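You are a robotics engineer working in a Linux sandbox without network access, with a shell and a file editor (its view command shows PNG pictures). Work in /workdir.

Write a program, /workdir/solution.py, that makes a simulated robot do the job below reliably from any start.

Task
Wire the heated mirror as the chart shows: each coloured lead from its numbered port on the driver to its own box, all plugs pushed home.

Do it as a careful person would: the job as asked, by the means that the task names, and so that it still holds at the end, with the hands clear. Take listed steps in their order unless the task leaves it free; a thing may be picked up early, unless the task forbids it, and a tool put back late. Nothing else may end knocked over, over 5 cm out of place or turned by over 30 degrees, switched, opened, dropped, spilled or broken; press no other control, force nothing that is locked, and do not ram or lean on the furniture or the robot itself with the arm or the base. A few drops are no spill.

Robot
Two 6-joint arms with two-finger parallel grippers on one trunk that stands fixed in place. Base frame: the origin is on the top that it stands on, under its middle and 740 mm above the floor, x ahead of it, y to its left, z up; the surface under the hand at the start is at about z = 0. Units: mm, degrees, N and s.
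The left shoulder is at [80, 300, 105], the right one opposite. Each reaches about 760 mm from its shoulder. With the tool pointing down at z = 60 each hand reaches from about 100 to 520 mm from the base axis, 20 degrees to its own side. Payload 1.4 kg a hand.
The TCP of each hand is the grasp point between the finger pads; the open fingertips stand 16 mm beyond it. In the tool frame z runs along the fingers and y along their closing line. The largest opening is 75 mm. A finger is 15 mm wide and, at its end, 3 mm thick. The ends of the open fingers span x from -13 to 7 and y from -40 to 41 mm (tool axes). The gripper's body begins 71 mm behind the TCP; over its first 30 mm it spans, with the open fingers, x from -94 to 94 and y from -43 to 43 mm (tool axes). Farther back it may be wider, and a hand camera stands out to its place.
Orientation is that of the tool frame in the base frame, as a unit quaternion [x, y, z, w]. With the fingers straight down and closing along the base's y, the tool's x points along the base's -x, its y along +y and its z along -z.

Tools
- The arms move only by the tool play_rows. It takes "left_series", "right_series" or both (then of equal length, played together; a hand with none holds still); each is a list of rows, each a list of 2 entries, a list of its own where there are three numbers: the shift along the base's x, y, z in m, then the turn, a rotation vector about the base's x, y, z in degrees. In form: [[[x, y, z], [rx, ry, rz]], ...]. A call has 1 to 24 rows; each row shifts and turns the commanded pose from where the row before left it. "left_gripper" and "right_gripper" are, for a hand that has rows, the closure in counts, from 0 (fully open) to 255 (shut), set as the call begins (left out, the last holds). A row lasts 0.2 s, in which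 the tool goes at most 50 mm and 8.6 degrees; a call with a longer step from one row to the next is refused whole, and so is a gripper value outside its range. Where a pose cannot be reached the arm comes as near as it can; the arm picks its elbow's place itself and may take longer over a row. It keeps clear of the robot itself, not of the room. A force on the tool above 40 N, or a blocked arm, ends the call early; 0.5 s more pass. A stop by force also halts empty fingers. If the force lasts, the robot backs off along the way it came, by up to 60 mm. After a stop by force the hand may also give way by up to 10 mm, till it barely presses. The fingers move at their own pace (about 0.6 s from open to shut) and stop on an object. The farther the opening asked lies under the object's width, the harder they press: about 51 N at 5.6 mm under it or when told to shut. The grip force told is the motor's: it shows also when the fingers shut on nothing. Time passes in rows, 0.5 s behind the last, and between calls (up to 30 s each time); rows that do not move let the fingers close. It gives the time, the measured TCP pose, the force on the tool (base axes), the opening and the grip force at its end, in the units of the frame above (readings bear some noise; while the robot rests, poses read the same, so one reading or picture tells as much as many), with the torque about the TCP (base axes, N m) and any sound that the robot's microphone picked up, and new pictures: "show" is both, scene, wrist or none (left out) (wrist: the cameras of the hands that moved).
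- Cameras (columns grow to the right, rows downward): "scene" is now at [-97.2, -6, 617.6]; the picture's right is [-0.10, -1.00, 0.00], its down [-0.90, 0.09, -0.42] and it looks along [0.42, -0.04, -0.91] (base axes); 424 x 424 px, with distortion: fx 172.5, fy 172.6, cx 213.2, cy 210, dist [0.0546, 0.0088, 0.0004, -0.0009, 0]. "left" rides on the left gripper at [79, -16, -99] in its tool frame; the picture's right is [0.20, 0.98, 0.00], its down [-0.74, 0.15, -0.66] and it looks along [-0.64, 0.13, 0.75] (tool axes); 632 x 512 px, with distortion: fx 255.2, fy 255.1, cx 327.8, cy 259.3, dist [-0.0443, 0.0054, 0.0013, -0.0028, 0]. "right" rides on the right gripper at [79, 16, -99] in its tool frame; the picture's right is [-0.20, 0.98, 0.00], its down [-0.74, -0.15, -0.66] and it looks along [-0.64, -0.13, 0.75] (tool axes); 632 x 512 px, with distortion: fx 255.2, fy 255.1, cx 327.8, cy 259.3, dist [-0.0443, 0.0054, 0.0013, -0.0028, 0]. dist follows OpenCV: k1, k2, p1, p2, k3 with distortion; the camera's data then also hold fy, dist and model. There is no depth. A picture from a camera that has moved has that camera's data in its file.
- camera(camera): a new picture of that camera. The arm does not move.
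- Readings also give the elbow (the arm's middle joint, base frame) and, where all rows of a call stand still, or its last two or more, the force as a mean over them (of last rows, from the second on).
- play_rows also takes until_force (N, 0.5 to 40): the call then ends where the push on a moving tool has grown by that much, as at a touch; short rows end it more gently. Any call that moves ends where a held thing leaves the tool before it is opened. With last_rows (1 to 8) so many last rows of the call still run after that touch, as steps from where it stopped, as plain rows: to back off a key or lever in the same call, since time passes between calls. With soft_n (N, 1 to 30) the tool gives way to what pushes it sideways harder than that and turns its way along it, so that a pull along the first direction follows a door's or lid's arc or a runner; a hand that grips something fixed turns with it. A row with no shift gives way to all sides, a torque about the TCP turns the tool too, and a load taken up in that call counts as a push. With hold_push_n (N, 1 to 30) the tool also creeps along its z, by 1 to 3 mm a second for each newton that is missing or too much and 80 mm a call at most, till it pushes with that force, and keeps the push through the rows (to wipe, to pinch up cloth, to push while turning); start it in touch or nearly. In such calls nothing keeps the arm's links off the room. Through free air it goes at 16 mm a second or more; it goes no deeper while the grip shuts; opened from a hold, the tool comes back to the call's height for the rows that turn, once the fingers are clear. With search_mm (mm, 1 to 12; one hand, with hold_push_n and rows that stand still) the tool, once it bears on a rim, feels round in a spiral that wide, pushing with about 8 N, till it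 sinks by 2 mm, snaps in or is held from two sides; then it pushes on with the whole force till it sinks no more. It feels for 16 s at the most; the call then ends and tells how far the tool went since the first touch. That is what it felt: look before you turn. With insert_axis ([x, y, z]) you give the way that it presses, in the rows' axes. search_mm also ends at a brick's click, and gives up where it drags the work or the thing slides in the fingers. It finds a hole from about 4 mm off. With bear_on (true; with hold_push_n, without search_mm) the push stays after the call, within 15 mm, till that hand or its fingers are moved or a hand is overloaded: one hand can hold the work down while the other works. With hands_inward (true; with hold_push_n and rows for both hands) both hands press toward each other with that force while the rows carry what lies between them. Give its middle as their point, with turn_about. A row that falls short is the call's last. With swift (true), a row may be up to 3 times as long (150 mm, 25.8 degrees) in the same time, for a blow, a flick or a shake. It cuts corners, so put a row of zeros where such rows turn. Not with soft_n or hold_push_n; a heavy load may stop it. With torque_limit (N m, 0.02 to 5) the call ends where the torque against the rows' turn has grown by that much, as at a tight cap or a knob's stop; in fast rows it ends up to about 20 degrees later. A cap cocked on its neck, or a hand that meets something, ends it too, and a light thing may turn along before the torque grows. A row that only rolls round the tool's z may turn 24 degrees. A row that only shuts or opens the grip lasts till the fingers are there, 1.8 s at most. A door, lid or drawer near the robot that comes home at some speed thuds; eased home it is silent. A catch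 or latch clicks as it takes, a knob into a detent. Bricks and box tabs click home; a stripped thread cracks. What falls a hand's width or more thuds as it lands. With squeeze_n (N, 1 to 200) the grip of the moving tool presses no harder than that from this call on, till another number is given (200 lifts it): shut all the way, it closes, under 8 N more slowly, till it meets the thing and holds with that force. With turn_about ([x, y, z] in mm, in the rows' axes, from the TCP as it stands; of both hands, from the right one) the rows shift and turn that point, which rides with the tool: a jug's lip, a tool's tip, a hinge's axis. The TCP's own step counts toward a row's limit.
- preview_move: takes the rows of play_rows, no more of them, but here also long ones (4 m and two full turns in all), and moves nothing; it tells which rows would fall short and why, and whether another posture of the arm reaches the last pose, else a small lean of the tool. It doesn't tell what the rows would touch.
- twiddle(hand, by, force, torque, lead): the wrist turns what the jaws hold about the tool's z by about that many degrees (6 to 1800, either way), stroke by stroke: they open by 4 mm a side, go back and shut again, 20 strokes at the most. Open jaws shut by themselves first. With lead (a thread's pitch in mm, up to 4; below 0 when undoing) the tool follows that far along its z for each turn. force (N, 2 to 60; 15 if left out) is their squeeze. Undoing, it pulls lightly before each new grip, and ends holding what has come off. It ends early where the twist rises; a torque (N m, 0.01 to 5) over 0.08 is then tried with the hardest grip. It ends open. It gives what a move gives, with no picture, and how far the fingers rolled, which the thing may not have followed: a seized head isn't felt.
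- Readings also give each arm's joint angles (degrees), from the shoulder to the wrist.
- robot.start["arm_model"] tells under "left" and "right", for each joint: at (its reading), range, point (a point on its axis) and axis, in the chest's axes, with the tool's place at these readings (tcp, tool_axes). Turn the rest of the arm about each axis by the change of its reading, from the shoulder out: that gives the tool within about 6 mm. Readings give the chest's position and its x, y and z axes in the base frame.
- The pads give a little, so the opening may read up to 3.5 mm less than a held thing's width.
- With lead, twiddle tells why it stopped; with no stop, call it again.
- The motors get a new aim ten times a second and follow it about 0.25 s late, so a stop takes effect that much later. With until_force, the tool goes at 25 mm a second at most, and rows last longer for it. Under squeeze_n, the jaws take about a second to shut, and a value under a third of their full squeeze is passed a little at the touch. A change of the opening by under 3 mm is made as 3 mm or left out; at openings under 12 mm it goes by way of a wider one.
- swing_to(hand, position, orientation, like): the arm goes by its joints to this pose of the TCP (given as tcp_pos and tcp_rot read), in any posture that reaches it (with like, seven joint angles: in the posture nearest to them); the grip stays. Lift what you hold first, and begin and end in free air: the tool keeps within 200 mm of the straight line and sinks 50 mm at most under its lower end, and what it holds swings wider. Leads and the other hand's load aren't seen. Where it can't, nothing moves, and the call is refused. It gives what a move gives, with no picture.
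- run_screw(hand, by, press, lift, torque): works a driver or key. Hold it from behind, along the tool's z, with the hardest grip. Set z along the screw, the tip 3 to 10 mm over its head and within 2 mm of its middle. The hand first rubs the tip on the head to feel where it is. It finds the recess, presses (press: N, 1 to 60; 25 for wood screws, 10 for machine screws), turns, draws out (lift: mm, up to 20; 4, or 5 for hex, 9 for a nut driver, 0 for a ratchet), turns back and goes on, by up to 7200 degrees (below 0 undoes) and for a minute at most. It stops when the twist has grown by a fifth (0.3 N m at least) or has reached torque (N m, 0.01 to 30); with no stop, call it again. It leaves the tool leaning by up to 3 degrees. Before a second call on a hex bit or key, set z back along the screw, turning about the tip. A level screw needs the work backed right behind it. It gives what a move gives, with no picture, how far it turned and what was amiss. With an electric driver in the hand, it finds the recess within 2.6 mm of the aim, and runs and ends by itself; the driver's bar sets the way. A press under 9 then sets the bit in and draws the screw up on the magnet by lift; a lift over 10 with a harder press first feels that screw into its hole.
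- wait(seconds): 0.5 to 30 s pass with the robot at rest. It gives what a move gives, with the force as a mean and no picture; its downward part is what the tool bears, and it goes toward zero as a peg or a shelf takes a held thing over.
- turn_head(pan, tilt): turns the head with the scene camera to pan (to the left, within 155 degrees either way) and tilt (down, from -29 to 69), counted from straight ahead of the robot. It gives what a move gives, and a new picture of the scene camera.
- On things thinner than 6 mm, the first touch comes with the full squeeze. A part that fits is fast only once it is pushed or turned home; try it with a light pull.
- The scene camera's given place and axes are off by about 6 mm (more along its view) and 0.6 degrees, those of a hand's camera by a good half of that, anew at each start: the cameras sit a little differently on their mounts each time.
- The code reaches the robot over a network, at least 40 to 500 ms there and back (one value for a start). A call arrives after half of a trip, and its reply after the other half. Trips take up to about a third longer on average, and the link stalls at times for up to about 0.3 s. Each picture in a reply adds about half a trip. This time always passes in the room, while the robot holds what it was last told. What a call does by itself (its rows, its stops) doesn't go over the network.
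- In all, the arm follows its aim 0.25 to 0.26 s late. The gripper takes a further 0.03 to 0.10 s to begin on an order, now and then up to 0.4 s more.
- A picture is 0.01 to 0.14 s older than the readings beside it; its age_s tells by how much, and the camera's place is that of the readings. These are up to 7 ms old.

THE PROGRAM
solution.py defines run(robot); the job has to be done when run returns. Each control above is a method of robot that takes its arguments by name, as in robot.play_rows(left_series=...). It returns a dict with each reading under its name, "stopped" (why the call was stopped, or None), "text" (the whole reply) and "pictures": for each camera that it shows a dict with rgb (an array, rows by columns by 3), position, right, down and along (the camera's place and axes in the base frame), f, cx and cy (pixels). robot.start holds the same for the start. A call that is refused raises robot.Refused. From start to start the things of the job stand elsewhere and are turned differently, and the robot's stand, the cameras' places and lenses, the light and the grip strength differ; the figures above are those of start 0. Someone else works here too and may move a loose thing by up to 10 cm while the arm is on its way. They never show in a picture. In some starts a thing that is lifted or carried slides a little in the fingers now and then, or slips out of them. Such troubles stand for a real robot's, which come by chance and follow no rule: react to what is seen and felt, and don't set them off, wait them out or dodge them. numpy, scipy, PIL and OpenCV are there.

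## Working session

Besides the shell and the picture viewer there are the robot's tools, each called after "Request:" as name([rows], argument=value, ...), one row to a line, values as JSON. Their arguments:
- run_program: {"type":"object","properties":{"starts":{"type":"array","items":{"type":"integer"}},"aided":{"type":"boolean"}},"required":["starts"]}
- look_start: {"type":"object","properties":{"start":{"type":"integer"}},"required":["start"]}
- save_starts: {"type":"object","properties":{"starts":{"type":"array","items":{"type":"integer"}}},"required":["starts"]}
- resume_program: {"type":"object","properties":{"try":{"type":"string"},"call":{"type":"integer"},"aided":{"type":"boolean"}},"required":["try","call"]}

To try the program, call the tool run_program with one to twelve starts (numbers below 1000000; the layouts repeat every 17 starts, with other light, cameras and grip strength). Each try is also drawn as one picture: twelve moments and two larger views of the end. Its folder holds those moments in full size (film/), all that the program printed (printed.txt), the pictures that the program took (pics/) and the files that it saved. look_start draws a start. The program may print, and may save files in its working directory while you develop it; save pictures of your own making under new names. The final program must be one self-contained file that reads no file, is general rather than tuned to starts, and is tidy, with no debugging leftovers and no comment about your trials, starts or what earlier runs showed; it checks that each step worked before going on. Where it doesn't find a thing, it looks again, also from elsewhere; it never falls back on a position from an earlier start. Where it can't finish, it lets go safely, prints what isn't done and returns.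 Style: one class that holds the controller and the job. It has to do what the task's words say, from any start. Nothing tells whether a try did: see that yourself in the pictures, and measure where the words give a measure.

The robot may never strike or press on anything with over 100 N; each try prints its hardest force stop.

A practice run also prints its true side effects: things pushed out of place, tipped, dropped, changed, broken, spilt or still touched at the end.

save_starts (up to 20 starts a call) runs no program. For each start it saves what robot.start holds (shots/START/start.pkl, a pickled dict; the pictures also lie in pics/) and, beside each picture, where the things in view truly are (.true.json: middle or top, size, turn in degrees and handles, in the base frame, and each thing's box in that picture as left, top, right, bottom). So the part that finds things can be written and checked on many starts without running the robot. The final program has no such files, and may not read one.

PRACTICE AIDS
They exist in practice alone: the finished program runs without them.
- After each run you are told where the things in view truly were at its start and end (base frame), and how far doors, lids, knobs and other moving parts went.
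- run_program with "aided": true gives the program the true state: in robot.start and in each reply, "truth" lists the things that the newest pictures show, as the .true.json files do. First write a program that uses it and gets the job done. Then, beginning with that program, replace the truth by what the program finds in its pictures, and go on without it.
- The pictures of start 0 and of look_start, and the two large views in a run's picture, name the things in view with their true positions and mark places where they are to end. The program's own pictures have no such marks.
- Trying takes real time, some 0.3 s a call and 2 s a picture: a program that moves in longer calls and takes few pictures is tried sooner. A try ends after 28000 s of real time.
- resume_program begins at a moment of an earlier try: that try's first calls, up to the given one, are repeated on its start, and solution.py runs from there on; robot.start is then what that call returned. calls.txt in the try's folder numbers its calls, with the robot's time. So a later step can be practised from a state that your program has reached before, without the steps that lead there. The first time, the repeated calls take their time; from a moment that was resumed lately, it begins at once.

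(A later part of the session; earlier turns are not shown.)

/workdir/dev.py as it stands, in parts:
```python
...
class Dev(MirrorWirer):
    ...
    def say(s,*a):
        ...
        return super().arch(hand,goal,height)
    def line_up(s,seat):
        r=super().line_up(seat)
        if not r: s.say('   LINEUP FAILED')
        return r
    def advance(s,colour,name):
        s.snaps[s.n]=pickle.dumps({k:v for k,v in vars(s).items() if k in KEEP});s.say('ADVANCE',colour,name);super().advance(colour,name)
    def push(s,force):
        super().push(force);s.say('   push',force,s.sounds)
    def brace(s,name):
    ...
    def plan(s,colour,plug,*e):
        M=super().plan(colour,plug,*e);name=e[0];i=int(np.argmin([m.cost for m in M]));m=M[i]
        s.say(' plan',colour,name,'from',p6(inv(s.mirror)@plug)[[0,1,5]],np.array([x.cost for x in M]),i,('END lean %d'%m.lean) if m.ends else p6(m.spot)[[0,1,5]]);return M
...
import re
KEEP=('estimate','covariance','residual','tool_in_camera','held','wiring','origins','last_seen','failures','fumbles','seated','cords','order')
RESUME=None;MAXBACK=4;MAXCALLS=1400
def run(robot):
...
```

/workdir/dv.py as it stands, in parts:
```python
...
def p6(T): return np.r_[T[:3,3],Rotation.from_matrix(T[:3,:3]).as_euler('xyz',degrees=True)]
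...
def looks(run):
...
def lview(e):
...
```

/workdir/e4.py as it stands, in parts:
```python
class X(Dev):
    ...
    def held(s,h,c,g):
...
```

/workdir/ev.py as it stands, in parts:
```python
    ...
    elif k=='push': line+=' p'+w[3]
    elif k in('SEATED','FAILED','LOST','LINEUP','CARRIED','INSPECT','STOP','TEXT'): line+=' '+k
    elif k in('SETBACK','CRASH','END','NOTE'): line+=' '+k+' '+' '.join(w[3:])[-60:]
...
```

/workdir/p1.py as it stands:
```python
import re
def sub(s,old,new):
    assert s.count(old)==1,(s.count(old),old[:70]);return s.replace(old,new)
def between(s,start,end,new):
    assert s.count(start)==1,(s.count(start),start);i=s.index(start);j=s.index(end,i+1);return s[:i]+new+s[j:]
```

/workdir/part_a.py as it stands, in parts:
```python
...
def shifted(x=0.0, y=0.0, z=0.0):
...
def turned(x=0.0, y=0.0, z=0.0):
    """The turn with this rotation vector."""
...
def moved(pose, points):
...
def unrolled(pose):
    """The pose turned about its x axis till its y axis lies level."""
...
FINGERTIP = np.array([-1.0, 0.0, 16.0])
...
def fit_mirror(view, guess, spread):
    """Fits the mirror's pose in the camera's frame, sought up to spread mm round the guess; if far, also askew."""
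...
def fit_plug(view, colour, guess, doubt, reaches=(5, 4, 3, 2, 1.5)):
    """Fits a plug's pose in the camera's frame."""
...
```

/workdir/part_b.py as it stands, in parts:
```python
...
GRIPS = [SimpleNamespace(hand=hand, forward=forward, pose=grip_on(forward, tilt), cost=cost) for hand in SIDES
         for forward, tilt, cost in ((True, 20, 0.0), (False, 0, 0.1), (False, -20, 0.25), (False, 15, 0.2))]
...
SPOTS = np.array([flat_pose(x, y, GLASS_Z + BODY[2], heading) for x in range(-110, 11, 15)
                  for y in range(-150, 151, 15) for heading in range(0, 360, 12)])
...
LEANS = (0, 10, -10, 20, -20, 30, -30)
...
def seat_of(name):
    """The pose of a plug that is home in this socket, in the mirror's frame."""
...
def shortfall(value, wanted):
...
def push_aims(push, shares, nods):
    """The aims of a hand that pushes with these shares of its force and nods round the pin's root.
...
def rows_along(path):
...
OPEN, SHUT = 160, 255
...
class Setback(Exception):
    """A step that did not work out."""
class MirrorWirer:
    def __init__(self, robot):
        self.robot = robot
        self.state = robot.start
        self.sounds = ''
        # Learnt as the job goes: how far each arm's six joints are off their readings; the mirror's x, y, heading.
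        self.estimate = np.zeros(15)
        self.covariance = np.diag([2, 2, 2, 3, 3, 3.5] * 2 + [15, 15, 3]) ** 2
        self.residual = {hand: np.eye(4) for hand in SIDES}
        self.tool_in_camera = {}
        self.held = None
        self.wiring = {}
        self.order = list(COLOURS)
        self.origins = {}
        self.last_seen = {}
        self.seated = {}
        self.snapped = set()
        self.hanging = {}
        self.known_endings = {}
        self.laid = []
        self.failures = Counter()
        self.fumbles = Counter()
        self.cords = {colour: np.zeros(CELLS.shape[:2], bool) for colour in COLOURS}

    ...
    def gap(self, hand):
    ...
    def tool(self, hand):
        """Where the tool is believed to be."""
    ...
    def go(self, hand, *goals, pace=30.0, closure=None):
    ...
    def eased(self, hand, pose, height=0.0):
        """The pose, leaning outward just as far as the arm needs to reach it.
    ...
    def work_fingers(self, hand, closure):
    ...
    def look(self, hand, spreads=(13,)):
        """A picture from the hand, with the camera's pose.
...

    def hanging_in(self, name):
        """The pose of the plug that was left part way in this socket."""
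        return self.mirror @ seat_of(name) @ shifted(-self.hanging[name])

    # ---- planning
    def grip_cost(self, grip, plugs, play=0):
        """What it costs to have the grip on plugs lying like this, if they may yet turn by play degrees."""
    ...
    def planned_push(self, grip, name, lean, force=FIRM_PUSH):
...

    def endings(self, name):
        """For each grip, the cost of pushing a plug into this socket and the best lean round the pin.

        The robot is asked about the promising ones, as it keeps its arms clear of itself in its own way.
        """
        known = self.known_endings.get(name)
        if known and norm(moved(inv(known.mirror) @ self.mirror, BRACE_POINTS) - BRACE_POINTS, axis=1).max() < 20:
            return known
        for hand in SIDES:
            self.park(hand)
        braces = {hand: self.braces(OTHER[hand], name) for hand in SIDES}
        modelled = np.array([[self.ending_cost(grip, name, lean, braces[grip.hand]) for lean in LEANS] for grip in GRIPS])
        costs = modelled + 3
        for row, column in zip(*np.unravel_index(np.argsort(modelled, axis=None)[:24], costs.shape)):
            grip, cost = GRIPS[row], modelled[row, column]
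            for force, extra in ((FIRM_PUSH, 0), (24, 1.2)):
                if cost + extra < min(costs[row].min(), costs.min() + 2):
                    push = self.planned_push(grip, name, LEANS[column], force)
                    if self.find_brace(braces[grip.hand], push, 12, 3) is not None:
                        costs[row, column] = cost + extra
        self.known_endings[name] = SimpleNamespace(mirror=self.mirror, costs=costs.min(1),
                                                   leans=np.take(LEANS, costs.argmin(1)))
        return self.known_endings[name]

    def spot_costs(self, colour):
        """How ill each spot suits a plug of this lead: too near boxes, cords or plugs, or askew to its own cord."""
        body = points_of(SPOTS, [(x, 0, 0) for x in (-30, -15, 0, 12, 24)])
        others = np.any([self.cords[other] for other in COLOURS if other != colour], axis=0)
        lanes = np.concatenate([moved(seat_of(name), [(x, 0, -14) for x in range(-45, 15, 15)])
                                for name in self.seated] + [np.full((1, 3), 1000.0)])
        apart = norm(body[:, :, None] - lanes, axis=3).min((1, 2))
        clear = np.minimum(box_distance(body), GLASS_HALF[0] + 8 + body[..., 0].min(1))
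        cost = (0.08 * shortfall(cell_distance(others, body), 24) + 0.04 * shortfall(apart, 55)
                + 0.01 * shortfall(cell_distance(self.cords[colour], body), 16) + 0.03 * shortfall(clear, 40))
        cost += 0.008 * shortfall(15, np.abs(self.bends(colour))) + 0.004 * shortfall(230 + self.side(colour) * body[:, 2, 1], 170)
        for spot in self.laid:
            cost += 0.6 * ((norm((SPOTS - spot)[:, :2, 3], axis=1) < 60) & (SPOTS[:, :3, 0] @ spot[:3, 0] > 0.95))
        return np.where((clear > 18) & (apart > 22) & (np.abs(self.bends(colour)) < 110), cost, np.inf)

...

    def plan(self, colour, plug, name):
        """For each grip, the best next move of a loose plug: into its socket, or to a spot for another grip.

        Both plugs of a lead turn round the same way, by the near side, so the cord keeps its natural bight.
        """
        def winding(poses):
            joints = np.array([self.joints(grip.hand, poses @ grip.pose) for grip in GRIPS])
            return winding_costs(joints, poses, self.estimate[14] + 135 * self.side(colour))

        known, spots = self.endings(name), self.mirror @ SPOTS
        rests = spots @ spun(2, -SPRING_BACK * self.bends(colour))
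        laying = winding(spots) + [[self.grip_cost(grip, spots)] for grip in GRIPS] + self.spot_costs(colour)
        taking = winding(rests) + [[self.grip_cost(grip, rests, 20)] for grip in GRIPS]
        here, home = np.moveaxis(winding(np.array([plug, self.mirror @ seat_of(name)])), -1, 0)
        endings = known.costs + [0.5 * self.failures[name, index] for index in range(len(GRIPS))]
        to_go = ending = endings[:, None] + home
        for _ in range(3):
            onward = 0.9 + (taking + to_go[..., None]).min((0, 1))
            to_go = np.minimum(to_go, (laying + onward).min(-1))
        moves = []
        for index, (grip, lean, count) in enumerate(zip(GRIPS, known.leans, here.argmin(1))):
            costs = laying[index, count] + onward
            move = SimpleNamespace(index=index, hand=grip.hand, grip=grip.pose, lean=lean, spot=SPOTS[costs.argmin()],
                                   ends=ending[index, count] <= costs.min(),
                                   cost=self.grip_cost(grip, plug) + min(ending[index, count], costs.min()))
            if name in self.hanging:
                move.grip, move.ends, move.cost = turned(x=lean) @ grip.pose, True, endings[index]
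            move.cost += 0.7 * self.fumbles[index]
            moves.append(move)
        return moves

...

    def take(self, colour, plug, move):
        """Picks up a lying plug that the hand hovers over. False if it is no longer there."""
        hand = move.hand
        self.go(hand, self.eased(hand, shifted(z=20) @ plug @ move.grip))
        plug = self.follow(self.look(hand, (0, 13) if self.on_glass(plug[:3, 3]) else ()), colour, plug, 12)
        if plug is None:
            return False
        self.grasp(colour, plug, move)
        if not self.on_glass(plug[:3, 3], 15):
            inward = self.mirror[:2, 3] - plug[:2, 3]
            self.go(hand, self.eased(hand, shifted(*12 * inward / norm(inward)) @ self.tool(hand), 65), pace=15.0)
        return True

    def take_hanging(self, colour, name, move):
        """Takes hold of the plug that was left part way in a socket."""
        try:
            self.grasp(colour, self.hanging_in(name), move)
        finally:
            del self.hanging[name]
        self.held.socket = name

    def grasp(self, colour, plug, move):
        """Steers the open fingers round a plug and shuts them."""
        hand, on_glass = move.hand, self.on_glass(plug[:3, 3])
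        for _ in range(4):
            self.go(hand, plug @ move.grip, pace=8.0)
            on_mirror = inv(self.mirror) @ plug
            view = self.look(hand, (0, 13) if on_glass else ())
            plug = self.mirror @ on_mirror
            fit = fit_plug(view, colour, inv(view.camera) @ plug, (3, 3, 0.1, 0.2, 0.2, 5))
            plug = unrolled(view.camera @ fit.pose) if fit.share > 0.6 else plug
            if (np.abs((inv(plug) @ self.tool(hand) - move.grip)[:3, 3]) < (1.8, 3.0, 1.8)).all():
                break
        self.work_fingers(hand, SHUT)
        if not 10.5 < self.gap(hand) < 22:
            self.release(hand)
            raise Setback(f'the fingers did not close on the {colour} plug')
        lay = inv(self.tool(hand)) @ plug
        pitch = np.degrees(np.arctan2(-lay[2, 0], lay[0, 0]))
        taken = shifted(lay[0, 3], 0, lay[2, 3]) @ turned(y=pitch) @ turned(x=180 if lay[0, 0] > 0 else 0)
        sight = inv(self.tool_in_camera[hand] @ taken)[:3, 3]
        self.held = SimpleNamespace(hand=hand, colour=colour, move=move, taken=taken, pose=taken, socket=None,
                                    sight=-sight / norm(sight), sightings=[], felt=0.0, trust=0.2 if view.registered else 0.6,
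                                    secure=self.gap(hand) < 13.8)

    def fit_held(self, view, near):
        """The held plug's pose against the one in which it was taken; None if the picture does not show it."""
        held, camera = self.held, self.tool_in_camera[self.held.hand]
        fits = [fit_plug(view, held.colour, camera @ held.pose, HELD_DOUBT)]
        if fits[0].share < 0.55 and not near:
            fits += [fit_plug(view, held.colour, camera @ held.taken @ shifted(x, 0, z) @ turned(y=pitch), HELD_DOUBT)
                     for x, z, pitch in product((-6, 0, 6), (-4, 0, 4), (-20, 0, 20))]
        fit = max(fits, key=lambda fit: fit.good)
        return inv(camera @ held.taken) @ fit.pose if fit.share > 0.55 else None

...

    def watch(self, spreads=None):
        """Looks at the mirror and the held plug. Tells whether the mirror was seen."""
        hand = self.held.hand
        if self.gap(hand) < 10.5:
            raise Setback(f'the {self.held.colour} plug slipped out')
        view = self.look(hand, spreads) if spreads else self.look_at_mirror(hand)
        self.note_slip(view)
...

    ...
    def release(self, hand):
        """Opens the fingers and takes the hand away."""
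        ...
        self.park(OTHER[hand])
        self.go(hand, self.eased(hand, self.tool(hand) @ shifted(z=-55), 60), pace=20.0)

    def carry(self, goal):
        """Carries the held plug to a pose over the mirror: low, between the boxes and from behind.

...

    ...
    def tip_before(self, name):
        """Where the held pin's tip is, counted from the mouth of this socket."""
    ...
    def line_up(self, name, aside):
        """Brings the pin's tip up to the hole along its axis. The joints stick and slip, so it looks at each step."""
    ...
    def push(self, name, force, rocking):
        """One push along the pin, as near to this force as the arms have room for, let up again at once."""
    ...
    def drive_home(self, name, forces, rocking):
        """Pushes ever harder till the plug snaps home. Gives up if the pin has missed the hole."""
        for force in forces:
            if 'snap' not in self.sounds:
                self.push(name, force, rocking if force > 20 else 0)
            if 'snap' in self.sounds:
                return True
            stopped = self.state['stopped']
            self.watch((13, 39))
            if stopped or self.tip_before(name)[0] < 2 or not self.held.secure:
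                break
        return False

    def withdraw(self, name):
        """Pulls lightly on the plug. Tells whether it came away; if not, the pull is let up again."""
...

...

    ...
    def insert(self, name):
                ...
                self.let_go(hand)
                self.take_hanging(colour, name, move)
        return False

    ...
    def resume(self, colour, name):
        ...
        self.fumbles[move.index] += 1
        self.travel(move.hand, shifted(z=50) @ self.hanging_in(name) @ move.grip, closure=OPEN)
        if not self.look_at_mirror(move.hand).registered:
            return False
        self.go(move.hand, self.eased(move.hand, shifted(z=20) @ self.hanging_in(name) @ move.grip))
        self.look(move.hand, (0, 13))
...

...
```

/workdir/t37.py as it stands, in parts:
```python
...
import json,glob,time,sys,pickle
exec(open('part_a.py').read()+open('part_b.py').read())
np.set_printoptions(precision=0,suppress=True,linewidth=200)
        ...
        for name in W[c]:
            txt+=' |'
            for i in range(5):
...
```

```bash
cd /workdir && cat > p3.py <<'E'
from p1 import *
b=open('part_b.py').read()
b=between(b,'    def take_hanging(','        lay = inv(self.tool(hand)) @ plug','''    def grasp(self, colour, plug, move, socket=None):
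        """Steers the open fingers round a plug, which lies or hangs in a socket, and shuts them."""
        hand, on_glass = move.hand, self.on_glass(plug[:3, 3])
        for _ in range(4):
            self.go(hand, plug @ move.grip, pace=8.0)
            on_mirror = inv(self.mirror) @ plug
            view = self.look(hand, (0, 13) if on_glass else ())
            plug = self.mirror @ on_mirror
            if not socket:
                fit = fit_plug(view, colour, inv(view.camera) @ plug, (3, 3, 0.1, 0.2, 0.2, 5))
                plug = unrolled(view.camera @ fit.pose) if fit.share > 0.6 else plug
            if (np.abs((inv(plug) @ self.tool(hand) - move.grip)[:3, 3]) < (1.8, 3.0, 1.8)).all():
                break
        self.work_fingers(hand, SHUT)
        if self.gap(hand) < 22:
            self.hanging.pop(socket, None)
        if not 10.5 < self.gap(hand) < 22:
            self.release(hand)
            raise Setback(f'the fingers did not close on the {colour} plug')
''')
b=sub(b,"taken=taken, pose=taken, socket=None,","taken=taken, pose=taken, socket=socket,")
b=sub(b,'''    def hanging_in(self, name):
        """The pose of the plug that was left part way in this socket."""
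        return self.mirror @ seat_of(name) @ shifted(-self.hanging[name])
''','''    def hanging_in(self, name, lean=0):
        """The pose of the plug that was left part way in this socket, turned round its pin as a hand will hold it."""
        return self.mirror @ seat_of(name) @ shifted(-self.hanging[name]) @ turned(x=lean)
''')
b=sub(b,"move.grip, move.ends, move.cost = turned(x=lean) @ grip.pose, True, endings[index]","move.ends, move.cost = True, endings[index]")
b=sub(b,"shifted(z=50) @ self.hanging_in(name) @ move.grip","shifted(z=50) @ self.hanging_in(name, move.lean) @ move.grip")
b=sub(b,"shifted(z=20) @ self.hanging_in(name) @ move.grip","shifted(z=20) @ self.hanging_in(name, move.lean) @ move.grip")
b=b.replace("self.take_hanging(colour, name, move)","self.grasp(colour, self.hanging_in(name, move.lean), move, name)")
b=sub(b,"known, spots = self.endings(name), self.mirror @ SPOTS","known, spots = self.endings[name], self.mirror @ SPOTS")
b=sub(b,"    def endings(self, name):\n        \"\"\"For each grip, the cost","    def weigh_endings(self, name):\n        \"\"\"Notes for each grip the cost")
b=b.replace("self.known_endings","self.endings").replace("        self.endings(name)\n","        self.weigh_endings(name)\n")
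b=sub(b,"            return known\n","            return\n")
b=between(b,"        self.endings[name] = SimpleNamespace(","    def spot_costs","        self.endings[name] = SimpleNamespace(mirror=self.mirror, costs=costs.min(1), leans=np.take(LEANS, costs.argmin(1)))\n\n")
b=sub(b,"self.go(hand, self.eased(hand, self.tool(hand) @ shifted(z=-55), 60), pace=20.0)","self.go(hand, self.tool(hand) @ shifted(z=-18), self.eased(hand, self.tool(hand) @ shifted(z=-55), 60), pace=20.0)")
b=between(b,"        for force in forces:\n            if 'snap' not in","    def withdraw(",'''        for force in forces:
            self.push(name, force, rocking if force > 20 else 0)
            stopped = self.state['stopped']
            if 'snap' not in self.sounds:
                self.watch((13, 39))
            if 'snap' in self.sounds or stopped or self.tip_before(name)[0] < 2 or not self.held.secure:
                break
        return 'snap' in self.sounds

''')
b=sub(b,"self.grip_cost(grip, rests, 20)","self.grip_cost(grip, rests, 14)")
b=sub(b,"0.008 * shortfall(15, np.abs(self.bends","0.01 * shortfall(15, np.abs(self.bends")
open('part_b.py','w').write(b)
d=open('dev.py').read()
d=between(d,"    def fit_held(","    def watch(","""    def fit_held(s,view,near):
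        f=super().fit_held(view,near);s.heldtxt='none' if f is None else str(p6(f)[[0,1,2,4]]);return f
""")
d=between(d,"    def take(","    def carry(","""    def grasp(s,colour,plug,move,socket=None):
        n=s.n;super().grasp(colour,plug,move,socket);s.say('  took',move.hand,move.index,'gap',s.gap(move.hand),'calls',s.n-n,'REGRIP' if socket else '',moved(inv(s.held.pose),FINGERTIP))
    def withdraw(s,name):
        r=super().withdraw(name);s.say('   FREE' if r else '   STUCK');return r
    def note_miss(s,name,depth):
        super().note_miss(name,depth);s.say('   felt %.1f depth %.1f'%(s.held.felt,depth))
""")
d=sub(d,"def line_up(s,seat):\n        r=super().line_up(seat)","def line_up(s,*a):\n        r=super().line_up(*a)")
d=sub(d,"def push(s,force):\n        super().push(force);s.say('   push',force,s.sounds)","def push(s,name,force,rock):\n        super().push(name,force,rock);s.say('   push',force,s.sounds)")
d=between(d,"    def endings(","    def plan(","""    def weigh_endings(s,name):
        n=s.n;s.quiet=True;super().weigh_endings(name);s.quiet=False
        if s.n>n: s.say(' endings',name,s.endings[name].costs,s.endings[name].leans,'calls',s.n-n)
    def find_brace(s,*a):
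        q=getattr(s,'quiet',0);s.quiet=True;r=super().find_brace(*a);s.quiet=q;return r
""")
d=sub(d,"M=super().plan(colour,plug,*e);name=e[0];","M=super().plan(colour,plug,*e);name=e[0];s.planned=getattr(s,'planned',None)\n        if s.planned==s.n: return M\n        s.planned=s.n;")
d=sub(d,"'cords','order')","'cords','order','snapped','hanging','endings','laid')")
d=sub(d,"s.snaps[s.n]=pickle.dumps({k:v for k,v in vars(s).items() if k in KEEP});s.say('ADVANCE',colour,name);","s.snaps[s.n]=pickle.dumps({k:v for k,v in vars(s).items() if k in KEEP});s.say('ADVANCE',colour,name)\n        if s.n>MAXCALLS: raise RuntimeError('too many calls')\n        ")
d=sub(d,"MAXBACK=4;MAXCALLS=1400","MAXBACK=5;MAXCALLS=1500")
open('dev.py','w').write(d)
e=open('ev.py').read()
e=sub(e,"'STOP','TEXT')","'STOP','TEXT','FREE','STUCK')")
open('ev.py','w').write(e)
t=open('t37.py').read().replace("txt+=' |'","txt+=' |';s.weigh_endings(name)");open('t37.py','w').write(t)
E
python3 p3.py && python3 t37.py 0 && cat > t45.py <<'E'
# start 16 registration, and a dry run of the push rows
from dv import *
for e in [e for e in looks('026_start16') if e['hand']=='right'][:3]:
    v=lview(e);t=time.time();f=fit_mirror(v,inv(e['camera'])@e['mirror'],39);print('%.0f %.2f %.1fs'%(f.good,f.share,time.time()-t))
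exec(open('part_b.py').read())
class R: start={}
s=MirrorWirer(R);s.estimate[12:]=(317,-199,3);rows=range(23)
shares=np.interp(rows,(2,9,12,19),(0,1,1,0));nods=4.5*np.interp(rows,(0,2,9,12,19,21),(0,-1,-1,1,1,0))
for g,name in ((4,'2'),(4,'LAMP B'),(0,'LAMP A'),(3,'HEATER'),(7,'SENSOR')):
    for f in (26,33):
        r=norm(rows_along(push_aims(s.planned_push(GRIPS[g],name,0,f),shares,nods)),axis=-1).max(0);print(g,name,f,r*[1000,1],end=' | ')
E
python3 t45.py; ./mk.sh
```

```text
0 [288 -26 -11] G l2(3.6) l0b88 r0 | l1(3.4) l0b88 r0 Y r1(2.7) r0b-40 l0 | r1(2.9) r0b-40 l0 B l1(1.8) l0 | l1(3.7) r1 R r1(1.8)b28 r0 | r1(1.7)b26 l3
426 0.91 2.0s
379 0.89 1.9s
353 0.89 1.9s
4 2 26 [28.7  5.8] | 4 2 33 [36.6  7.4] | 4 LAMP B 26 [29.4  5.9] | 4 LAMP B 33 [37.7  7.5] | 0 LAMP A 26 [24.6  4.9] | 0 LAMP A 33 [31.2  6.3] | 3 HEATER 26 [26.2  5.6] | 3 HEATER 33 [33.   7.1] | 7 SENSOR 26 [14.3  3.7] | 7 SENSOR 33 [17.9  4.7] | 
```

Request:
run_program(starts=[0,3,4,5,6,7,10,12,13,16], aided=true)

```text
start 0: the program ran to its end; ended at 1429 s after 789 calls; force stops 0; side effects: none; picture: runs/027_start0/film.png
truly, at the start (base frame, mm): yellow lead middle [384.0, -384.0, 11.0]; yellow plug middle [262.0, -372.0, 15.0], turned -86.0 degrees; yellow plug middle [265.0, -414.0, 15.0], turned -86.0 degrees; blue lead middle [352.0, 390.0, 11.0]; blue plug middle [230.0, 365.0, 15.0], turned -88.0 degrees; red lead middle [390.0, -468.0, 11.0]; red plug middle [268.0, -456.0, 15.0], turned -86.0 degrees; red plug middle [271.0, -498.0, 15.0], turned -86.0 degrees; green lead middle [355.0, 306.0, 11.0]; green plug middle [234.0, 323.0, 15.0], turned -88.0 degrees; green plug middle [235.0, 281.0, 15.0], turned -88.0 degrees; lead board middle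 [324.0, 347.0, 4.0], turned -88.0 degrees; cable board middle [357.0, -429.0, 4.0], turned -86.0 degrees; wiring chart middle [612.0, 290.0, 133.0], turned -92.0 degrees; heated mirror middle [288.0, -26.0, 27.0], turned -101.0 degrees; folded green t-shirt middle [615.0, -499.0, 10.0], turned -1.0 degrees
truly, at the end (base frame, mm): yellow lead middle [266.0, 109.0, 35.0]; yellow plug middle [362.0, 23.0, 34.0], turned 78.0 degrees; yellow plug middle [382.0, 113.0, 34.0], turned 78.0 degrees; blue lead middle [211.0, 16.0, 24.0]; blue plug middle [182.0, -126.0, 34.0], turned -11.0 degrees; blue plug middle [357.0, -19.0, 34.0], turned 79.0 degrees; red lead middle [207.0, -39.0, 23.0]; red plug middle [346.0, -59.0, 34.0], turned 79.0 degrees; red plug middle [227.0, 103.0, 34.0], turned 169.0 degrees; green lead middle [218.0, -108.0, 21.0]; green plug middle [322.0, -191.0, 34.0], turned 79.0 degrees; green plug middle [338.0, -101.0, 34.0], turned 80.0 degrees; cable board middle [357.0, -429.0, 4.0], turned -86.0 degrees; lead board middle [324.0, 347.0, 4.0], turned -88.0 degrees
Setback: the right hand did not arrive
Setback: the right hand did not arrive
All plugs are home.

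start 3: the program ran to its end; ended at 912 s after 558 calls; force stops 0; side effects: none; picture: runs/027_start3/film.png
truly, at the start (base frame, mm): yellow lead middle [370.0, -549.0, 11.0]; yellow plug middle [247.0, -557.0, 15.0], turned -96.0 degrees; blue lead middle [380.0, 230.0, 11.0]; blue plug middle [262.0, 268.0, 15.0], turned -98.0 degrees; blue plug middle [256.0, 227.0, 15.0], turned -98.0 degrees; red lead middle [360.0, -633.0, 11.0]; red plug middle [242.0, -599.0, 15.0], turned -96.0 degrees; red plug middle [238.0, -640.0, 15.0], turned -96.0 degrees; green lead middle [368.0, 147.0, 11.0]; green plug middle [252.0, 185.0, 15.0], turned -98.0 degrees; green plug middle [246.0, 143.0, 15.0], turned -98.0 degrees; lead board middle [345.0, 193.0, 4.0], turned -98.0 degrees; heated mirror middle [305.0, -188.0, 27.0], turned -79.0 degrees; wiring chart middle [614.0, 146.0, 133.0], turned -87.0 degrees; small red t-shirt middle [612.0, -190.0, 22.0], its own corners (two of the hem, then the upper outer ends) [[561.0, -213.0, 3.0], [616.0, -184.0, 2.0], [644.0, -252.0, 1.0], [568.0, -75.0, 2.0]], the middle of its top edge [657.0, -155.0, 2.0], 22% lying open; cable board middle [335.0, -588.0, 4.0], turned -96.0 degrees
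truly, at the end (base frame, mm): yellow lead middle [236.0, -88.0, 33.0]; yellow plug middle [360.0, -115.0, 34.0], turned 100.0 degrees; yellow plug middle [346.0, -25.0, 35.0], turned 100.0 degrees; blue lead middle [225.0, -176.0, 24.0]; blue plug middle [243.0, -318.0, 34.0], turned 10.0 degrees; blue plug middle [369.0, -156.0, 34.0], turned 100.0 degrees; red lead middle [258.0, -226.0, 31.0]; red plug middle [374.0, -198.0, 34.0], turned 100.0 degrees; red plug middle [204.0, -89.0, 35.0], turned -170.0 degrees; green lead middle [271.0, -289.0, 30.0]; green plug middle [398.0, -329.0, 34.0], turned 99.0 degrees; green plug middle [380.0, -240.0, 34.0], turned 100.0 degrees; cable board middle [335.0, -588.0, 4.0], turned -96.0 degrees; lead board middle [345.0, 193.0, 4.0], turned -98.0 degrees; heated mirror middle [308.0, -188.0, 27.0], turned -80.0 degrees
All plugs are home.

start 4: the program ran to its end; ended at 1874 s after 803 calls; force stops 1, the hardest at 40 N; side effects: none; picture: runs/027_start4/film.png
truly, at the start (base frame, mm): yellow lead middle [378.0, -224.0, 11.0]; yellow plug middle [259.0, -196.0, 15.0], turned -93.0 degrees; yellow plug middle [256.0, -238.0, 15.0], turned -93.0 degrees; blue lead middle [391.0, 544.0, 11.0]; blue plug middle [267.0, 548.0, 15.0], turned -82.0 degrees; blue plug middle [273.0, 506.0, 15.0], turned -82.0 degrees; red lead middle [374.0, -307.0, 11.0]; red plug middle [254.0, -280.0, 15.0], turned -93.0 degrees; red plug middle [252.0, -322.0, 15.0], turned -93.0 degrees; green lead middle [403.0, 461.0, 11.0]; green plug middle [281.0, 465.0, 15.0], turned -82.0 degrees; green plug middle [287.0, 423.0, 15.0], turned -82.0 degrees; cable board middle [346.0, -264.0, 4.0], turned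 -93.0 degrees; lead board middle [368.0, 498.0, 4.0], turned -82.0 degrees; folded blue t-shirt middle [618.0, -297.0, 31.0], turned 1.0 degrees; folded green t-shirt middle [615.0, -299.0, 10.0], turned -1.0 degrees
truly, at the end (base frame, mm): yellow lead middle [264.0, 283.0, 36.0]; yellow plug middle [383.0, 242.0, 35.0], turned 91.0 degrees; yellow plug middle [383.0, 334.0, 34.0], turned 92.0 degrees; blue lead middle [248.0, 198.0, 32.0]; blue plug middle [239.0, 58.0, 33.0], turned 1.0 degrees; blue plug middle [386.0, 200.0, 34.0], turned 92.0 degrees; red lead middle [269.0, 155.0, 25.0]; red plug middle [385.0, 158.0, 34.0], turned 92.0 degrees; red plug middle [234.0, 290.0, 33.0], turned -178.0 degrees; green lead middle [295.0, 121.0, 33.0]; green plug middle [390.0, 24.0, 34.0], turned 90.0 degrees; green plug middle [386.0, 115.0, 34.0], turned 92.0 degrees; lead board middle [368.0, 498.0, 4.0], turned -82.0 degrees; cable board middle [346.0, -264.0, 4.0], turned -93.0 degrees
All plugs are home.

start 5: the program ran to its end; ended at 1022 s after 609 calls; force stops 1, the hardest at 40 N; side effects: none; picture: runs/027_start5/film.png
truly, at the start (base frame, mm): yellow lead middle [360.0, -579.0, 11.0]; yellow plug middle [238.0, -578.0, 15.0], turned -81.0 degrees; yellow plug middle [244.0, -619.0, 15.0], turned -81.0 degrees; blue lead middle [396.0, 195.0, 11.0]; blue plug middle [282.0, 245.0, 15.0], turned -104.0 degrees; blue plug middle [272.0, 204.0, 15.0], turned -104.0 degrees; red lead middle [374.0, -662.0, 11.0]; red plug middle [251.0, -661.0, 15.0], turned -81.0 degrees; red plug middle [258.0, -702.0, 15.0], turned -81.0 degrees; green lead middle [376.0, 113.0, 11.0]; green plug middle [264.0, 163.0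, 15.0], turned -104.0 degrees; green plug middle [254.0, 122.0, 15.0], turned -104.0 degrees; heated mirror middle [300.0, -220.0, 27.0], turned -101.0 degrees; lead board middle [357.0, 161.0, 4.0], turned -104.0 degrees; small red t-shirt middle [612.0, -190.0, 22.0], its own corners (two of the hem, then the upper outer ends) [[561.0, -213.0, 3.0], [616.0, -184.0, 2.0], [644.0, -252.0, 1.0], [568.0, -75.0, 2.0]], the middle of its top edge [657.0, -155.0, 2.0], 22% lying open; wiring chart middle [630.0, 162.0, 133.0], turned -90.0 degrees
truly, at the end (base frame, mm): yellow lead middle [272.0, -108.0, 20.0]; yellow plug middle [377.0, -170.0, 34.0], turned 78.0 degrees; yellow plug middle [399.0, -81.0, 34.0], turned 80.0 degrees; blue lead middle [228.0, -176.0, 26.0]; blue plug middle [196.0, -317.0, 34.0], turned -11.0 degrees; blue plug middle [371.0, -212.0, 34.0], turned 78.0 degrees; red lead middle [228.0, -222.0, 32.0]; red plug middle [361.0, -253.0, 34.0], turned 79.0 degrees; red plug middle [243.0, -90.0, 34.0], turned -8.0 degrees; green lead middle [227.0, -324.0, 37.0]; green plug middle [336.0, -384.0, 34.0], turned 79.0 degrees; green plug middle [353.0, -294.0, 34.0], turned 78.0 degrees; cable board middle [337.0, -626.0, 4.0], turned -81.0 degrees; heated mirror middle [303.0, -219.0, 27.0], turned -102.0 degrees
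All plugs are home.

start 6: the program ran to its end; ended at 937 s after 684 calls; force stops 0; side effects: lm blue a is still touched; picture: runs/027_start6/film.png
truly, at the start (base frame, mm): yellow lead middle [338.0, -362.0, 11.0]; yellow plug middle [220.0, -329.0, 15.0], turned -96.0 degrees; yellow plug middle [216.0, -371.0, 15.0], turned -96.0 degrees; blue lead middle [324.0, 448.0, 11.0]; blue plug middle [201.0, 464.0, 15.0], turned -88.0 degrees; blue plug middle [202.0, 422.0, 15.0], turned -88.0 degrees; red lead middle [330.0, -445.0, 11.0]; red plug middle [211.0, -413.0, 15.0], turned -96.0 degrees; red plug middle [207.0, -454.0, 15.0], turned -96.0 degrees; green lead middle [328.0, 364.0, 11.0]; green plug middle [206.0, 380.0, 15.0], turned -88.0 degrees; green plug middle [208.0, 338.0, 15.0], turned -88.0 degrees; cable board middle [304.0, -401.0, 4.0], turned -96.0 degrees; lead board middle [296.0, 405.0, 4.0], turned -88.0 degrees; wiring chart middle [561.0, 399.0, 133.0], turned -88.0 degrees; folded blue t-shirt middle [568.0, -397.0, 31.0], turned 1.0 degrees
truly, at the end (base frame, mm): yellow lead middle [220.0, 136.0, 37.0]; yellow plug middle [315.0, 45.0, 34.0], turned 80.0 degrees; yellow plug middle [332.0, 136.0, 34.0], turned 80.0 degrees; blue lead middle [185.0, 52.0, 36.0]; blue plug middle [143.0, -78.0, 32.0], turned -172.0 degrees; blue plug middle [310.0, 3.0, 34.0], turned -100.0 degrees; red lead middle [330.0, -445.0, 11.0]; red plug middle [207.0, -454.0, 15.0], turned -96.0 degrees; green lead middle [172.0, -103.0, 34.0]; green plug middle [280.0, -170.0, 34.0], turned 80.0 degrees; green plug middle [294.0, -79.0, 34.0], turned 81.0 degrees; heated mirror middle [242.0, -6.0, 27.0], turned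 -100.0 degrees; lead board middle [296.0, 405.0, 4.0], turned -88.0 degrees; cable board middle [304.0, -401.0, 4.0], turned -96.0 degrees; small red t-shirt middle [562.0, 10.0, 22.0], its own corners (two of the hem, then the upper outer ends) [[511.0, -13.0, 3.0], [566.0, 16.0, 2.0], [594.0, -52.0, 1.0], [518.0, 125.0, 2.0]], the middle of its top edge [607.0, 45.0, 2.0], 22% lying open
Setback: the arms have no room to push
Setback: the fingers did not close on the blue plug
Setback: the arms have no room to push
Setback: the free hand cannot hold the mirror
Setback: the fingers did not close on the blue plug
Setback: the free hand cannot hold the mirror
CRASH         ^^^^^^^^^^^^^^^^^^^^^^^^^^^^^^^^^^^^^^^
RuntimeError: too many setbacks

start 7: the program ran to its end; ended at 1233 s after 635 calls; force stops 2, the hardest at 40 N; side effects: none; picture: runs/027_start7/film.png
truly, at the start (base frame, mm): yellow lead middle [371.0, -537.0, 11.0]; yellow plug middle [248.0, -532.0, 15.0], turned -102.0 degrees; blue lead middle [383.0, 280.0, 11.0]; blue plug middle [260.0, 304.0, 15.0], turned -91.0 degrees; blue plug middle [259.0, 262.0, 15.0], turned -91.0 degrees; red lead middle [353.0, -619.0, 11.0]; red plug middle [239.0, -573.0, 15.0], turned -102.0 degrees; red plug middle [230.0, -614.0, 15.0], turned -102.0 degrees; green lead middle [381.0, 196.0, 11.0]; green plug middle [261.0, 219.0, 15.0], turned -91.0 degrees; green plug middle [260.0, 178.0, 15.0], turned -91.0 degrees; lead board middle [352.0, 239.0, 4.0], turned -91.0 degrees; heated mirror middle [318.0, -148.0, 27.0], turned -102.0 degrees; wiring chart middle [627.0, 197.0, 133.0], turned -87.0 degrees; small red t-shirt middle [612.0, -190.0, 22.0], its own corners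 (two of the hem, then the upper outer ends) [[561.0, -213.0, 3.0], [616.0, -184.0, 2.0], [644.0, -252.0, 1.0], [568.0, -75.0, 2.0]], the middle of its top edge [657.0, -155.0, 2.0], 22% lying open; cable board middle [332.0, -572.0, 4.0], turned -102.0 degrees
truly, at the end (base frame, mm): yellow lead middle [286.0, -42.0, 20.0]; yellow plug middle [393.0, -99.0, 34.0], turned 78.0 degrees; yellow plug middle [414.0, -9.0, 34.0], turned 79.0 degrees; blue lead middle [266.0, -110.0, 42.0]; blue plug middle [211.0, -246.0, 34.0], turned -65.0 degrees; blue plug middle [387.0, -140.0, 34.0], turned 79.0 degrees; red lead middle [241.0, -153.0, 34.0]; red plug middle [376.0, -181.0, 34.0], turned 79.0 degrees; red plug middle [258.0, -17.0, 33.0], turned -13.0 degrees; green lead middle [247.0, -231.0, 20.0]; green plug middle [350.0, -312.0, 33.0], turned 78.0 degrees; green plug middle [367.0, -222.0, 34.0], turned 78.0 degrees; cable board middle [333.0, -572.0, 4.0], turned -102.0 degrees; lead board middle [352.0, 239.0, 4.0], turned -91.0 degrees
Setback: the left hand did not arrive
Setback: the left hand did not arrive
Setback: the left arm cannot reach its goal
Setback: the right arm cannot reach its goal
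All plugs are home.

start 10: the program ran to its end; ended at 268 s after 154 calls; force stops 0; side effects: none; picture: runs/027_start10/film.png
truly, at the start (base frame, mm): yellow lead middle [315.0, -308.0, 11.0]; yellow plug middle [192.0, -306.0, 15.0], turned -81.0 degrees; yellow plug middle [198.0, -347.0, 15.0], turned -81.0 degrees; blue lead middle [318.0, 442.0, 11.0]; blue plug middle [194.0, 447.0, 15.0], turned -83.0 degrees; blue plug middle [199.0, 405.0, 15.0], turned -83.0 degrees; red lead middle [328.0, -391.0, 11.0]; green lead middle [329.0, 359.0, 11.0]; green plug middle [207.0, 364.0, 15.0], turned -83.0 degrees; green plug middle [212.0, 322.0, 15.0], turned -83.0 degrees; lead board middle [294.0, 396.0, 4.0], turned -83.0 degrees; cable board middle [291.0, -354.0, 4.0], turned -81.0 degrees; folded blue t-shirt middle [568.0, -397.0, 31.0], turned 1.0 degrees; folded green t-shirt middle [565.0, -399.0, 10.0], turned -1.0 degrees; wiring chart middle [575.0, 400.0, 133.0], turned -91.0 degrees; heated mirror middle [233.0, -2.0, 27.0], turned -85.0 degrees
truly, at the end (base frame, mm): yellow lead middle [253.0, -67.0, 17.0]; yellow plug middle [291.0, 67.0, 33.0], turned 95.0 degrees; yellow plug middle [172.0, -224.0, 10.0], turned -28.0 degrees; blue lead middle [318.0, 442.0, 11.0]; blue plug middle [194.0, 447.0, 15.0], turned -83.0 degrees; blue plug middle [199.0, 405.0, 15.0], turned -83.0 degrees; red lead middle [328.0, -391.0, 11.0]; red plug middle [205.0, -389.0, 15.0], turned -81.0 degrees; red plug middle [211.0, -430.0, 15.0], turned -81.0 degrees; green lead middle [329.0, 359.0, 11.0]; green plug middle [207.0, 364.0, 15.0], turned -83.0 degrees; green plug middle [212.0, 322.0, 15.0], turned -83.0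 degrees; cable board middle [291.0, -354.0, 4.0], turned -81.0 degrees; heated mirror middle [233.0, -2.0, 27.0], turned -85.0 degrees; lead board middle [294.0, 396.0, 4.0], turned -83.0 degrees; folded blue t-shirt middle [568.0, -397.0, 31.0], turned 1.0 degrees
Setback: no hand can take the yellow plug where it is
Setback: no hand can take the yellow plug where it is
Setback: no hand can take the yellow plug where it is
Setback: no hand can take the yellow plug where it is
Setback: no hand can take the yellow plug where it is
Setback: no hand can take the yellow plug where it is
CRASH         ^^^^^^^^^^^^^^^^^^^^^^^^^^^^^^^^^^^^^^^
RuntimeError: too many setbacks

start 12: the program ran to its end; ended at 931 s after 597 calls; force stops 0; side effects: none; picture: runs/027_start12/film.png
truly, at the start (base frame, mm): yellow lead middle [366.0, -359.0, 11.0]; yellow plug middle [258.0, -301.0, 15.0], turned -108.0 degrees; yellow plug middle [245.0, -341.0, 15.0], turned -108.0 degrees; blue lead middle [386.0, 442.0, 11.0]; blue plug middle [275.0, 499.0, 15.0], turned -107.0 degrees; blue plug middle [262.0, 459.0, 15.0], turned -107.0 degrees; red lead middle [340.0, -439.0, 11.0]; red plug middle [232.0, -381.0, 15.0], turned -108.0 degrees; green lead middle [361.0, 362.0, 11.0]; green plug middle [252.0, 418.0, 15.0], turned -107.0 degrees; green plug middle [239.0, 378.0, 15.0], turned -107.0 degrees; lead board middle [344.0, 411.0, 4.0], turned -107.0 degrees; cable board middle [325.0, -390.0, 4.0], turned -108.0 degrees; folded blue t-shirt middle [618.0, -397.0, 31.0], turned 1.0 degrees; folded green t-shirt middle [615.0, -399.0, 10.0], turned -1.0 degrees; heated mirror middle [290.0, 9.0, 27.0], turned -83.0 degrees
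truly, at the end (base frame, mm): yellow lead middle [226.0, 103.0, 35.0]; yellow plug middle [346.0, 79.0, 34.0], turned 97.0 degrees; yellow plug middle [338.0, 171.0, 34.0], turned 97.0 degrees; blue lead middle [210.0, 29.0, 33.0]; blue plug middle [220.0, -117.0, 34.0], turned 7.0 degrees; blue plug middle [353.0, 38.0, 34.0], turned 97.0 degrees; red lead middle [210.0, -26.0, 20.0]; red plug middle [356.0, -4.0, 34.0], turned 97.0 degrees; red plug middle [192.0, 114.0, 34.0], turned -175.0 degrees; green lead middle [253.0, -110.0, 35.0]; green plug middle [373.0, -137.0, 34.0], turned 97.0 degrees; green plug middle [361.0, -46.0, 34.0], turned 97.0 degrees; lead board middle [344.0, 411.0, 4.0], turned -107.0 degrees; cable board middle [325.0, -389.0, 4.0], turned -108.0 degrees
All plugs are home.

start 13: the program ran to its end; ended at 1021 s after 573 calls; force stops 0; side effects: none; picture: runs/027_start13/film.png
truly, at the start (base frame, mm): yellow lead middle [328.0, -247.0, 11.0]; yellow plug middle [213.0, -203.0, 15.0], turned -101.0 degrees; yellow plug middle [205.0, -244.0, 15.0], turned -101.0 degrees; blue lead middle [342.0, 496.0, 11.0]; blue plug middle [226.0, 539.0, 15.0], turned -101.0 degrees; blue plug middle [218.0, 498.0, 15.0], turned -101.0 degrees; red lead middle [312.0, -329.0, 11.0]; red plug middle [197.0, -285.0, 15.0], turned -101.0 degrees; red plug middle [189.0, -327.0, 15.0], turned -101.0 degrees; green lead middle [327.0, 413.0, 11.0]; cable board middle [290.0, -282.0, 4.0], turned -101.0 degrees; folded blue t-shirt middle [568.0, -347.0, 31.0], turned 1.0 degrees; wiring chart middle [577.0, 413.0, 133.0], turned -89.0 degrees; folded green t-shirt middle [565.0, -349.0, 10.0], turned -1.0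 degrees; lead board middle [305.0, 460.0, 4.0], turned -101.0 degrees; heated mirror middle [279.0, 69.0, 27.0], turned -93.0 degrees
truly, at the end (base frame, mm): yellow lead middle [230.0, 178.0, 35.0]; yellow plug middle [345.0, 130.0, 34.0], turned 87.0 degrees; yellow plug middle [350.0, 221.0, 34.0], turned 87.0 degrees; blue lead middle [201.0, 101.0, 34.0]; blue plug middle [189.0, -44.0, 34.0], turned -3.0 degrees; blue plug middle [345.0, 88.0, 34.0], turned 88.0 degrees; red lead middle [200.0, 47.0, 27.0]; red plug middle [341.0, 46.0, 34.0], turned 87.0 degrees; red plug middle [199.0, 189.0, 34.0], turned 177.0 degrees; green lead middle [221.0, -36.0, 34.0]; green plug middle [337.0, -88.0, 34.0], turned 88.0 degrees; green plug middle [339.0, 4.0, 34.0], turned 87.0 degrees; lead board middle [305.0, 460.0, 4.0], turned -101.0 degrees; cable board middle [290.0, -282.0, 4.0], turned -101.0 degrees
All plugs are home.

start 16: the program ran to its end; ended at 1554 s after 769 calls; force stops 0; side effects: none; picture: runs/027_start16/film.png
truly, at the start (base frame, mm): yellow lead middle [385.0, -179.0, 11.0]; yellow plug middle [263.0, -167.0, 15.0], turned -86.0 degrees; yellow plug middle [266.0, -209.0, 15.0], turned -86.0 degrees; blue lead middle [409.0, 498.0, 11.0]; blue plug middle [287.0, 523.0, 15.0], turned -92.0 degrees; blue plug middle [285.0, 481.0, 15.0], turned -92.0 degrees; red lead middle [391.0, -263.0, 11.0]; red plug middle [269.0, -251.0, 15.0], turned -86.0 degrees; red plug middle [272.0, -293.0, 15.0], turned -86.0 degrees; green lead middle [406.0, 414.0, 11.0]; green plug middle [286.0, 439.0, 15.0], turned -92.0 degrees; green plug middle [284.0, 397.0, 15.0], turned -92.0 degrees; cable board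 middle [358.0, -224.0, 4.0], turned -86.0 degrees; lead board middle [377.0, 457.0, 4.0], turned -92.0 degrees; folded blue t-shirt middle [618.0, -297.0, 31.0], turned 1.0 degrees; folded green t-shirt middle [615.0, -299.0, 10.0], turned -1.0 degrees
truly, at the end (base frame, mm): yellow lead middle [227.0, 232.0, 39.0]; yellow plug middle [342.0, 185.0, 34.0], turned 90.0 degrees; yellow plug middle [344.0, 276.0, 34.0], turned 90.0 degrees; blue lead middle [245.0, 47.0, 30.0]; blue plug middle [194.0, 4.0, 34.0], turned 180.0 degrees; blue plug middle [344.0, 142.0, 34.0], turned 90.0 degrees; red lead middle [200.0, 91.0, 22.0]; red plug middle [342.0, 100.0, 34.0], turned 91.0 degrees; red plug middle [193.0, 236.0, 34.0], turned 180.0 degrees; green lead middle [238.0, 52.0, 27.0]; green plug middle [344.0, -34.0, 34.0], turned 90.0 degrees; green plug middle [342.0, 59.0, 34.0], turned 90.0 degrees; lead board middle [377.0, 457.0, 4.0], turned -92.0 degrees; cable board middle [358.0, -224.0, 4.0], turned -86.0 degrees
Setback: the left arm cannot reach its goal
All plugs are home.
```

```bash
cd /workdir
for s in 0 3 4 5 6 7 10 12 13 16; do echo "== $s snaps $(grep -ac 'HEARD.*snap' runs/027_start$s/trace.txt) $(grep -a ' END ' runs/027_start$s/trace.txt | tail -1 | cut -c1-50)"; done; for s in 0 4; do echo == $s; python3 ev.py 027_start$s | cut -c1-150; done
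```

```text
== 0 snaps 8 789 1428 END 8 real 2001 s cpu 177
== 3 snaps 8 558  912 END 8 real 1442 s cpu 108
== 4 snaps 8 803 1873 END 8 real 2730 s cpu 288
== 5 snaps 8 609 1022 END 8 real 1581 s cpu 124
== 6 snaps 5 684  928 END 5 real 1467 s cpu 118
== 7 snaps 8 635 1233 END 8 real 1797 s cpu 144
== 10 snaps 1 154  268 END 1 real 332 s cpu 36
== 12 snaps 8 597  931 END 8 real 1474 s cpu 126
== 13 snaps 8 573 1021 END 8 real 1517 s cpu 128
== 16 snaps 8 769 1554 END 8 real 2226 s cpu 285
== 0
13 gre>4 @(-120,292,-167) LAY l1(-95,60,-108)
52 gre>4 @(-96,63,-117) LAY l0(10,-150,-12)
   ... x2
115 gre>4 @(11,-152,-68) INS l0/-30 SETBACK the right hand did not arrive
147 gre>4 @(1,-117,-76) LAY l0(10,45,12)
167 gre>4 @(-38,3,-48)
178 gre>4 @(-38,3,-49) LAY l0(10,-60,12)
202 gre>4 @(11,-65,-24) INS r0/10 p14 SEATED
247 gre>LAMPB @(-79,218,117) LAY l1(-95,60,-108)
268 gre>LAMPB @(-118,51,-135) LAY l0(10,-150,0)
286 gre>LAMPB @(10,-151,-25) INS r0/0 p14 p20 SEATED
336 yel>1 @(37,-349,-164) LAY r1(-50,-75,132)
360 yel>1 @(-50,-73,135) LAY r0(10,150,48)
381 yel>1 @(8,147,70) INS l0/0 p14 p20 SEATED
421 yel>LAMPA @(-14,-271,-77) LAY r1(-50,15,132)
445 yel>LAMPA @(-52,15,107) LAY r0(10,135,48)
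464 yel>LAMPA @(1,121,15) INS l0/0 p14 SEATED
505 blu>2 @(-135,376,-167) LAY l1(-35,0,-108)
527 blu>2 @(-37,2,-92) INS l0/-20 p14 p20 SEATED
564 blu>SENSOR @(-131,368,102) LAY l1(-80,0,-120)
613 blu>SENSOR @(-81,3,-98) INS r3/-30 p14 p20 SEATED
652 red>3 @(59,-433,-164) LAY r1(-35,0,132)
677 red>3 @(-33,-5,105) INS r0/0 p14 p20 SEATED
710 red>HEATER @(44,-386,-66) LAY r2(-80,15,132)
733 red>HEATER @(-81,16,94) INS l3/0 p14 p20 SEATED INSPECT -0.6 0.4 -0.7 -0.6 -0.7 -0.0 -0.2 -0.6 SETBACK None END 8 real 2001 s cpu 177
== 4
13 gre>4 @(-32,245,-173) LAY l1(-95,-60,-108)
39 gre>4 @(-84,-42,-134)
   ... x14
189 yel>1 @(-69,-371,176) LAY r1(-35,-75,132)
210 yel>1 @(-33,-80,115) LAY l1(-20,135,84)
231 yel>1 @(-20,132,86) INS l0/0 p14 p20 p26 SEATED
275 yel>LAMPA @(-78,-270,-105) LAY r1(-35,-75,132)
296 yel>LAMPA @(-62,-64,119) LAY l1(-5,150,84)
315 yel>LAMPA @(-8,143,48) INS l0/0 p14 SEATED
347 blu>2 @(-42,330,-173) LAY l1(-80,0,-120)
369 blu>2 @(-79,3,-113) INS l0/0 p14 p20 p26 SEATED
407 blu>SENSOR @(-52,366,101) LAY l2(-80,-60,-120)
431 blu>SENSOR @(-79,-52,-84) INS r3/0 p14 p20 SEATED
468 red>3 @(-84,-460,176) LAY r1(-35,-30,132)
492 red>3 @(-33,-38,101) INS r0/20 p14 SEATED
526 red>HEATER @(-63,-388,-93) LAY r1(-50,-30,132)
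553 red>HEATER @(-52,-29,102) INS l1/0 p14 p20 p26 SEATED INSPECT -0.8 -0.7 -1.0 None None None 0.2 -0.9
613 gre>4 @(-108,61,-179) LAY l1(-5,-105,-108)
634 gre>4 @(-19,-92,-77) INS l0/0 p14 p20 SEATED
670 gre>LAMPB @(90,244,121) LAY l1(-5,-150,-108)
703 gre>LAMPB @(-4,-108,-42) INS r0/10 p14 SEATED
739 yel>1 INS l0/0 p14 p20 STOP p26 STUCK p16 p22 STOP p30 STUCK SEATED INSPECT -0.9 -0.2 -1.2 -0.9 -0.9 -1.2 0.3 -0.9 SETBACK None END 8 real 2730 s 
```

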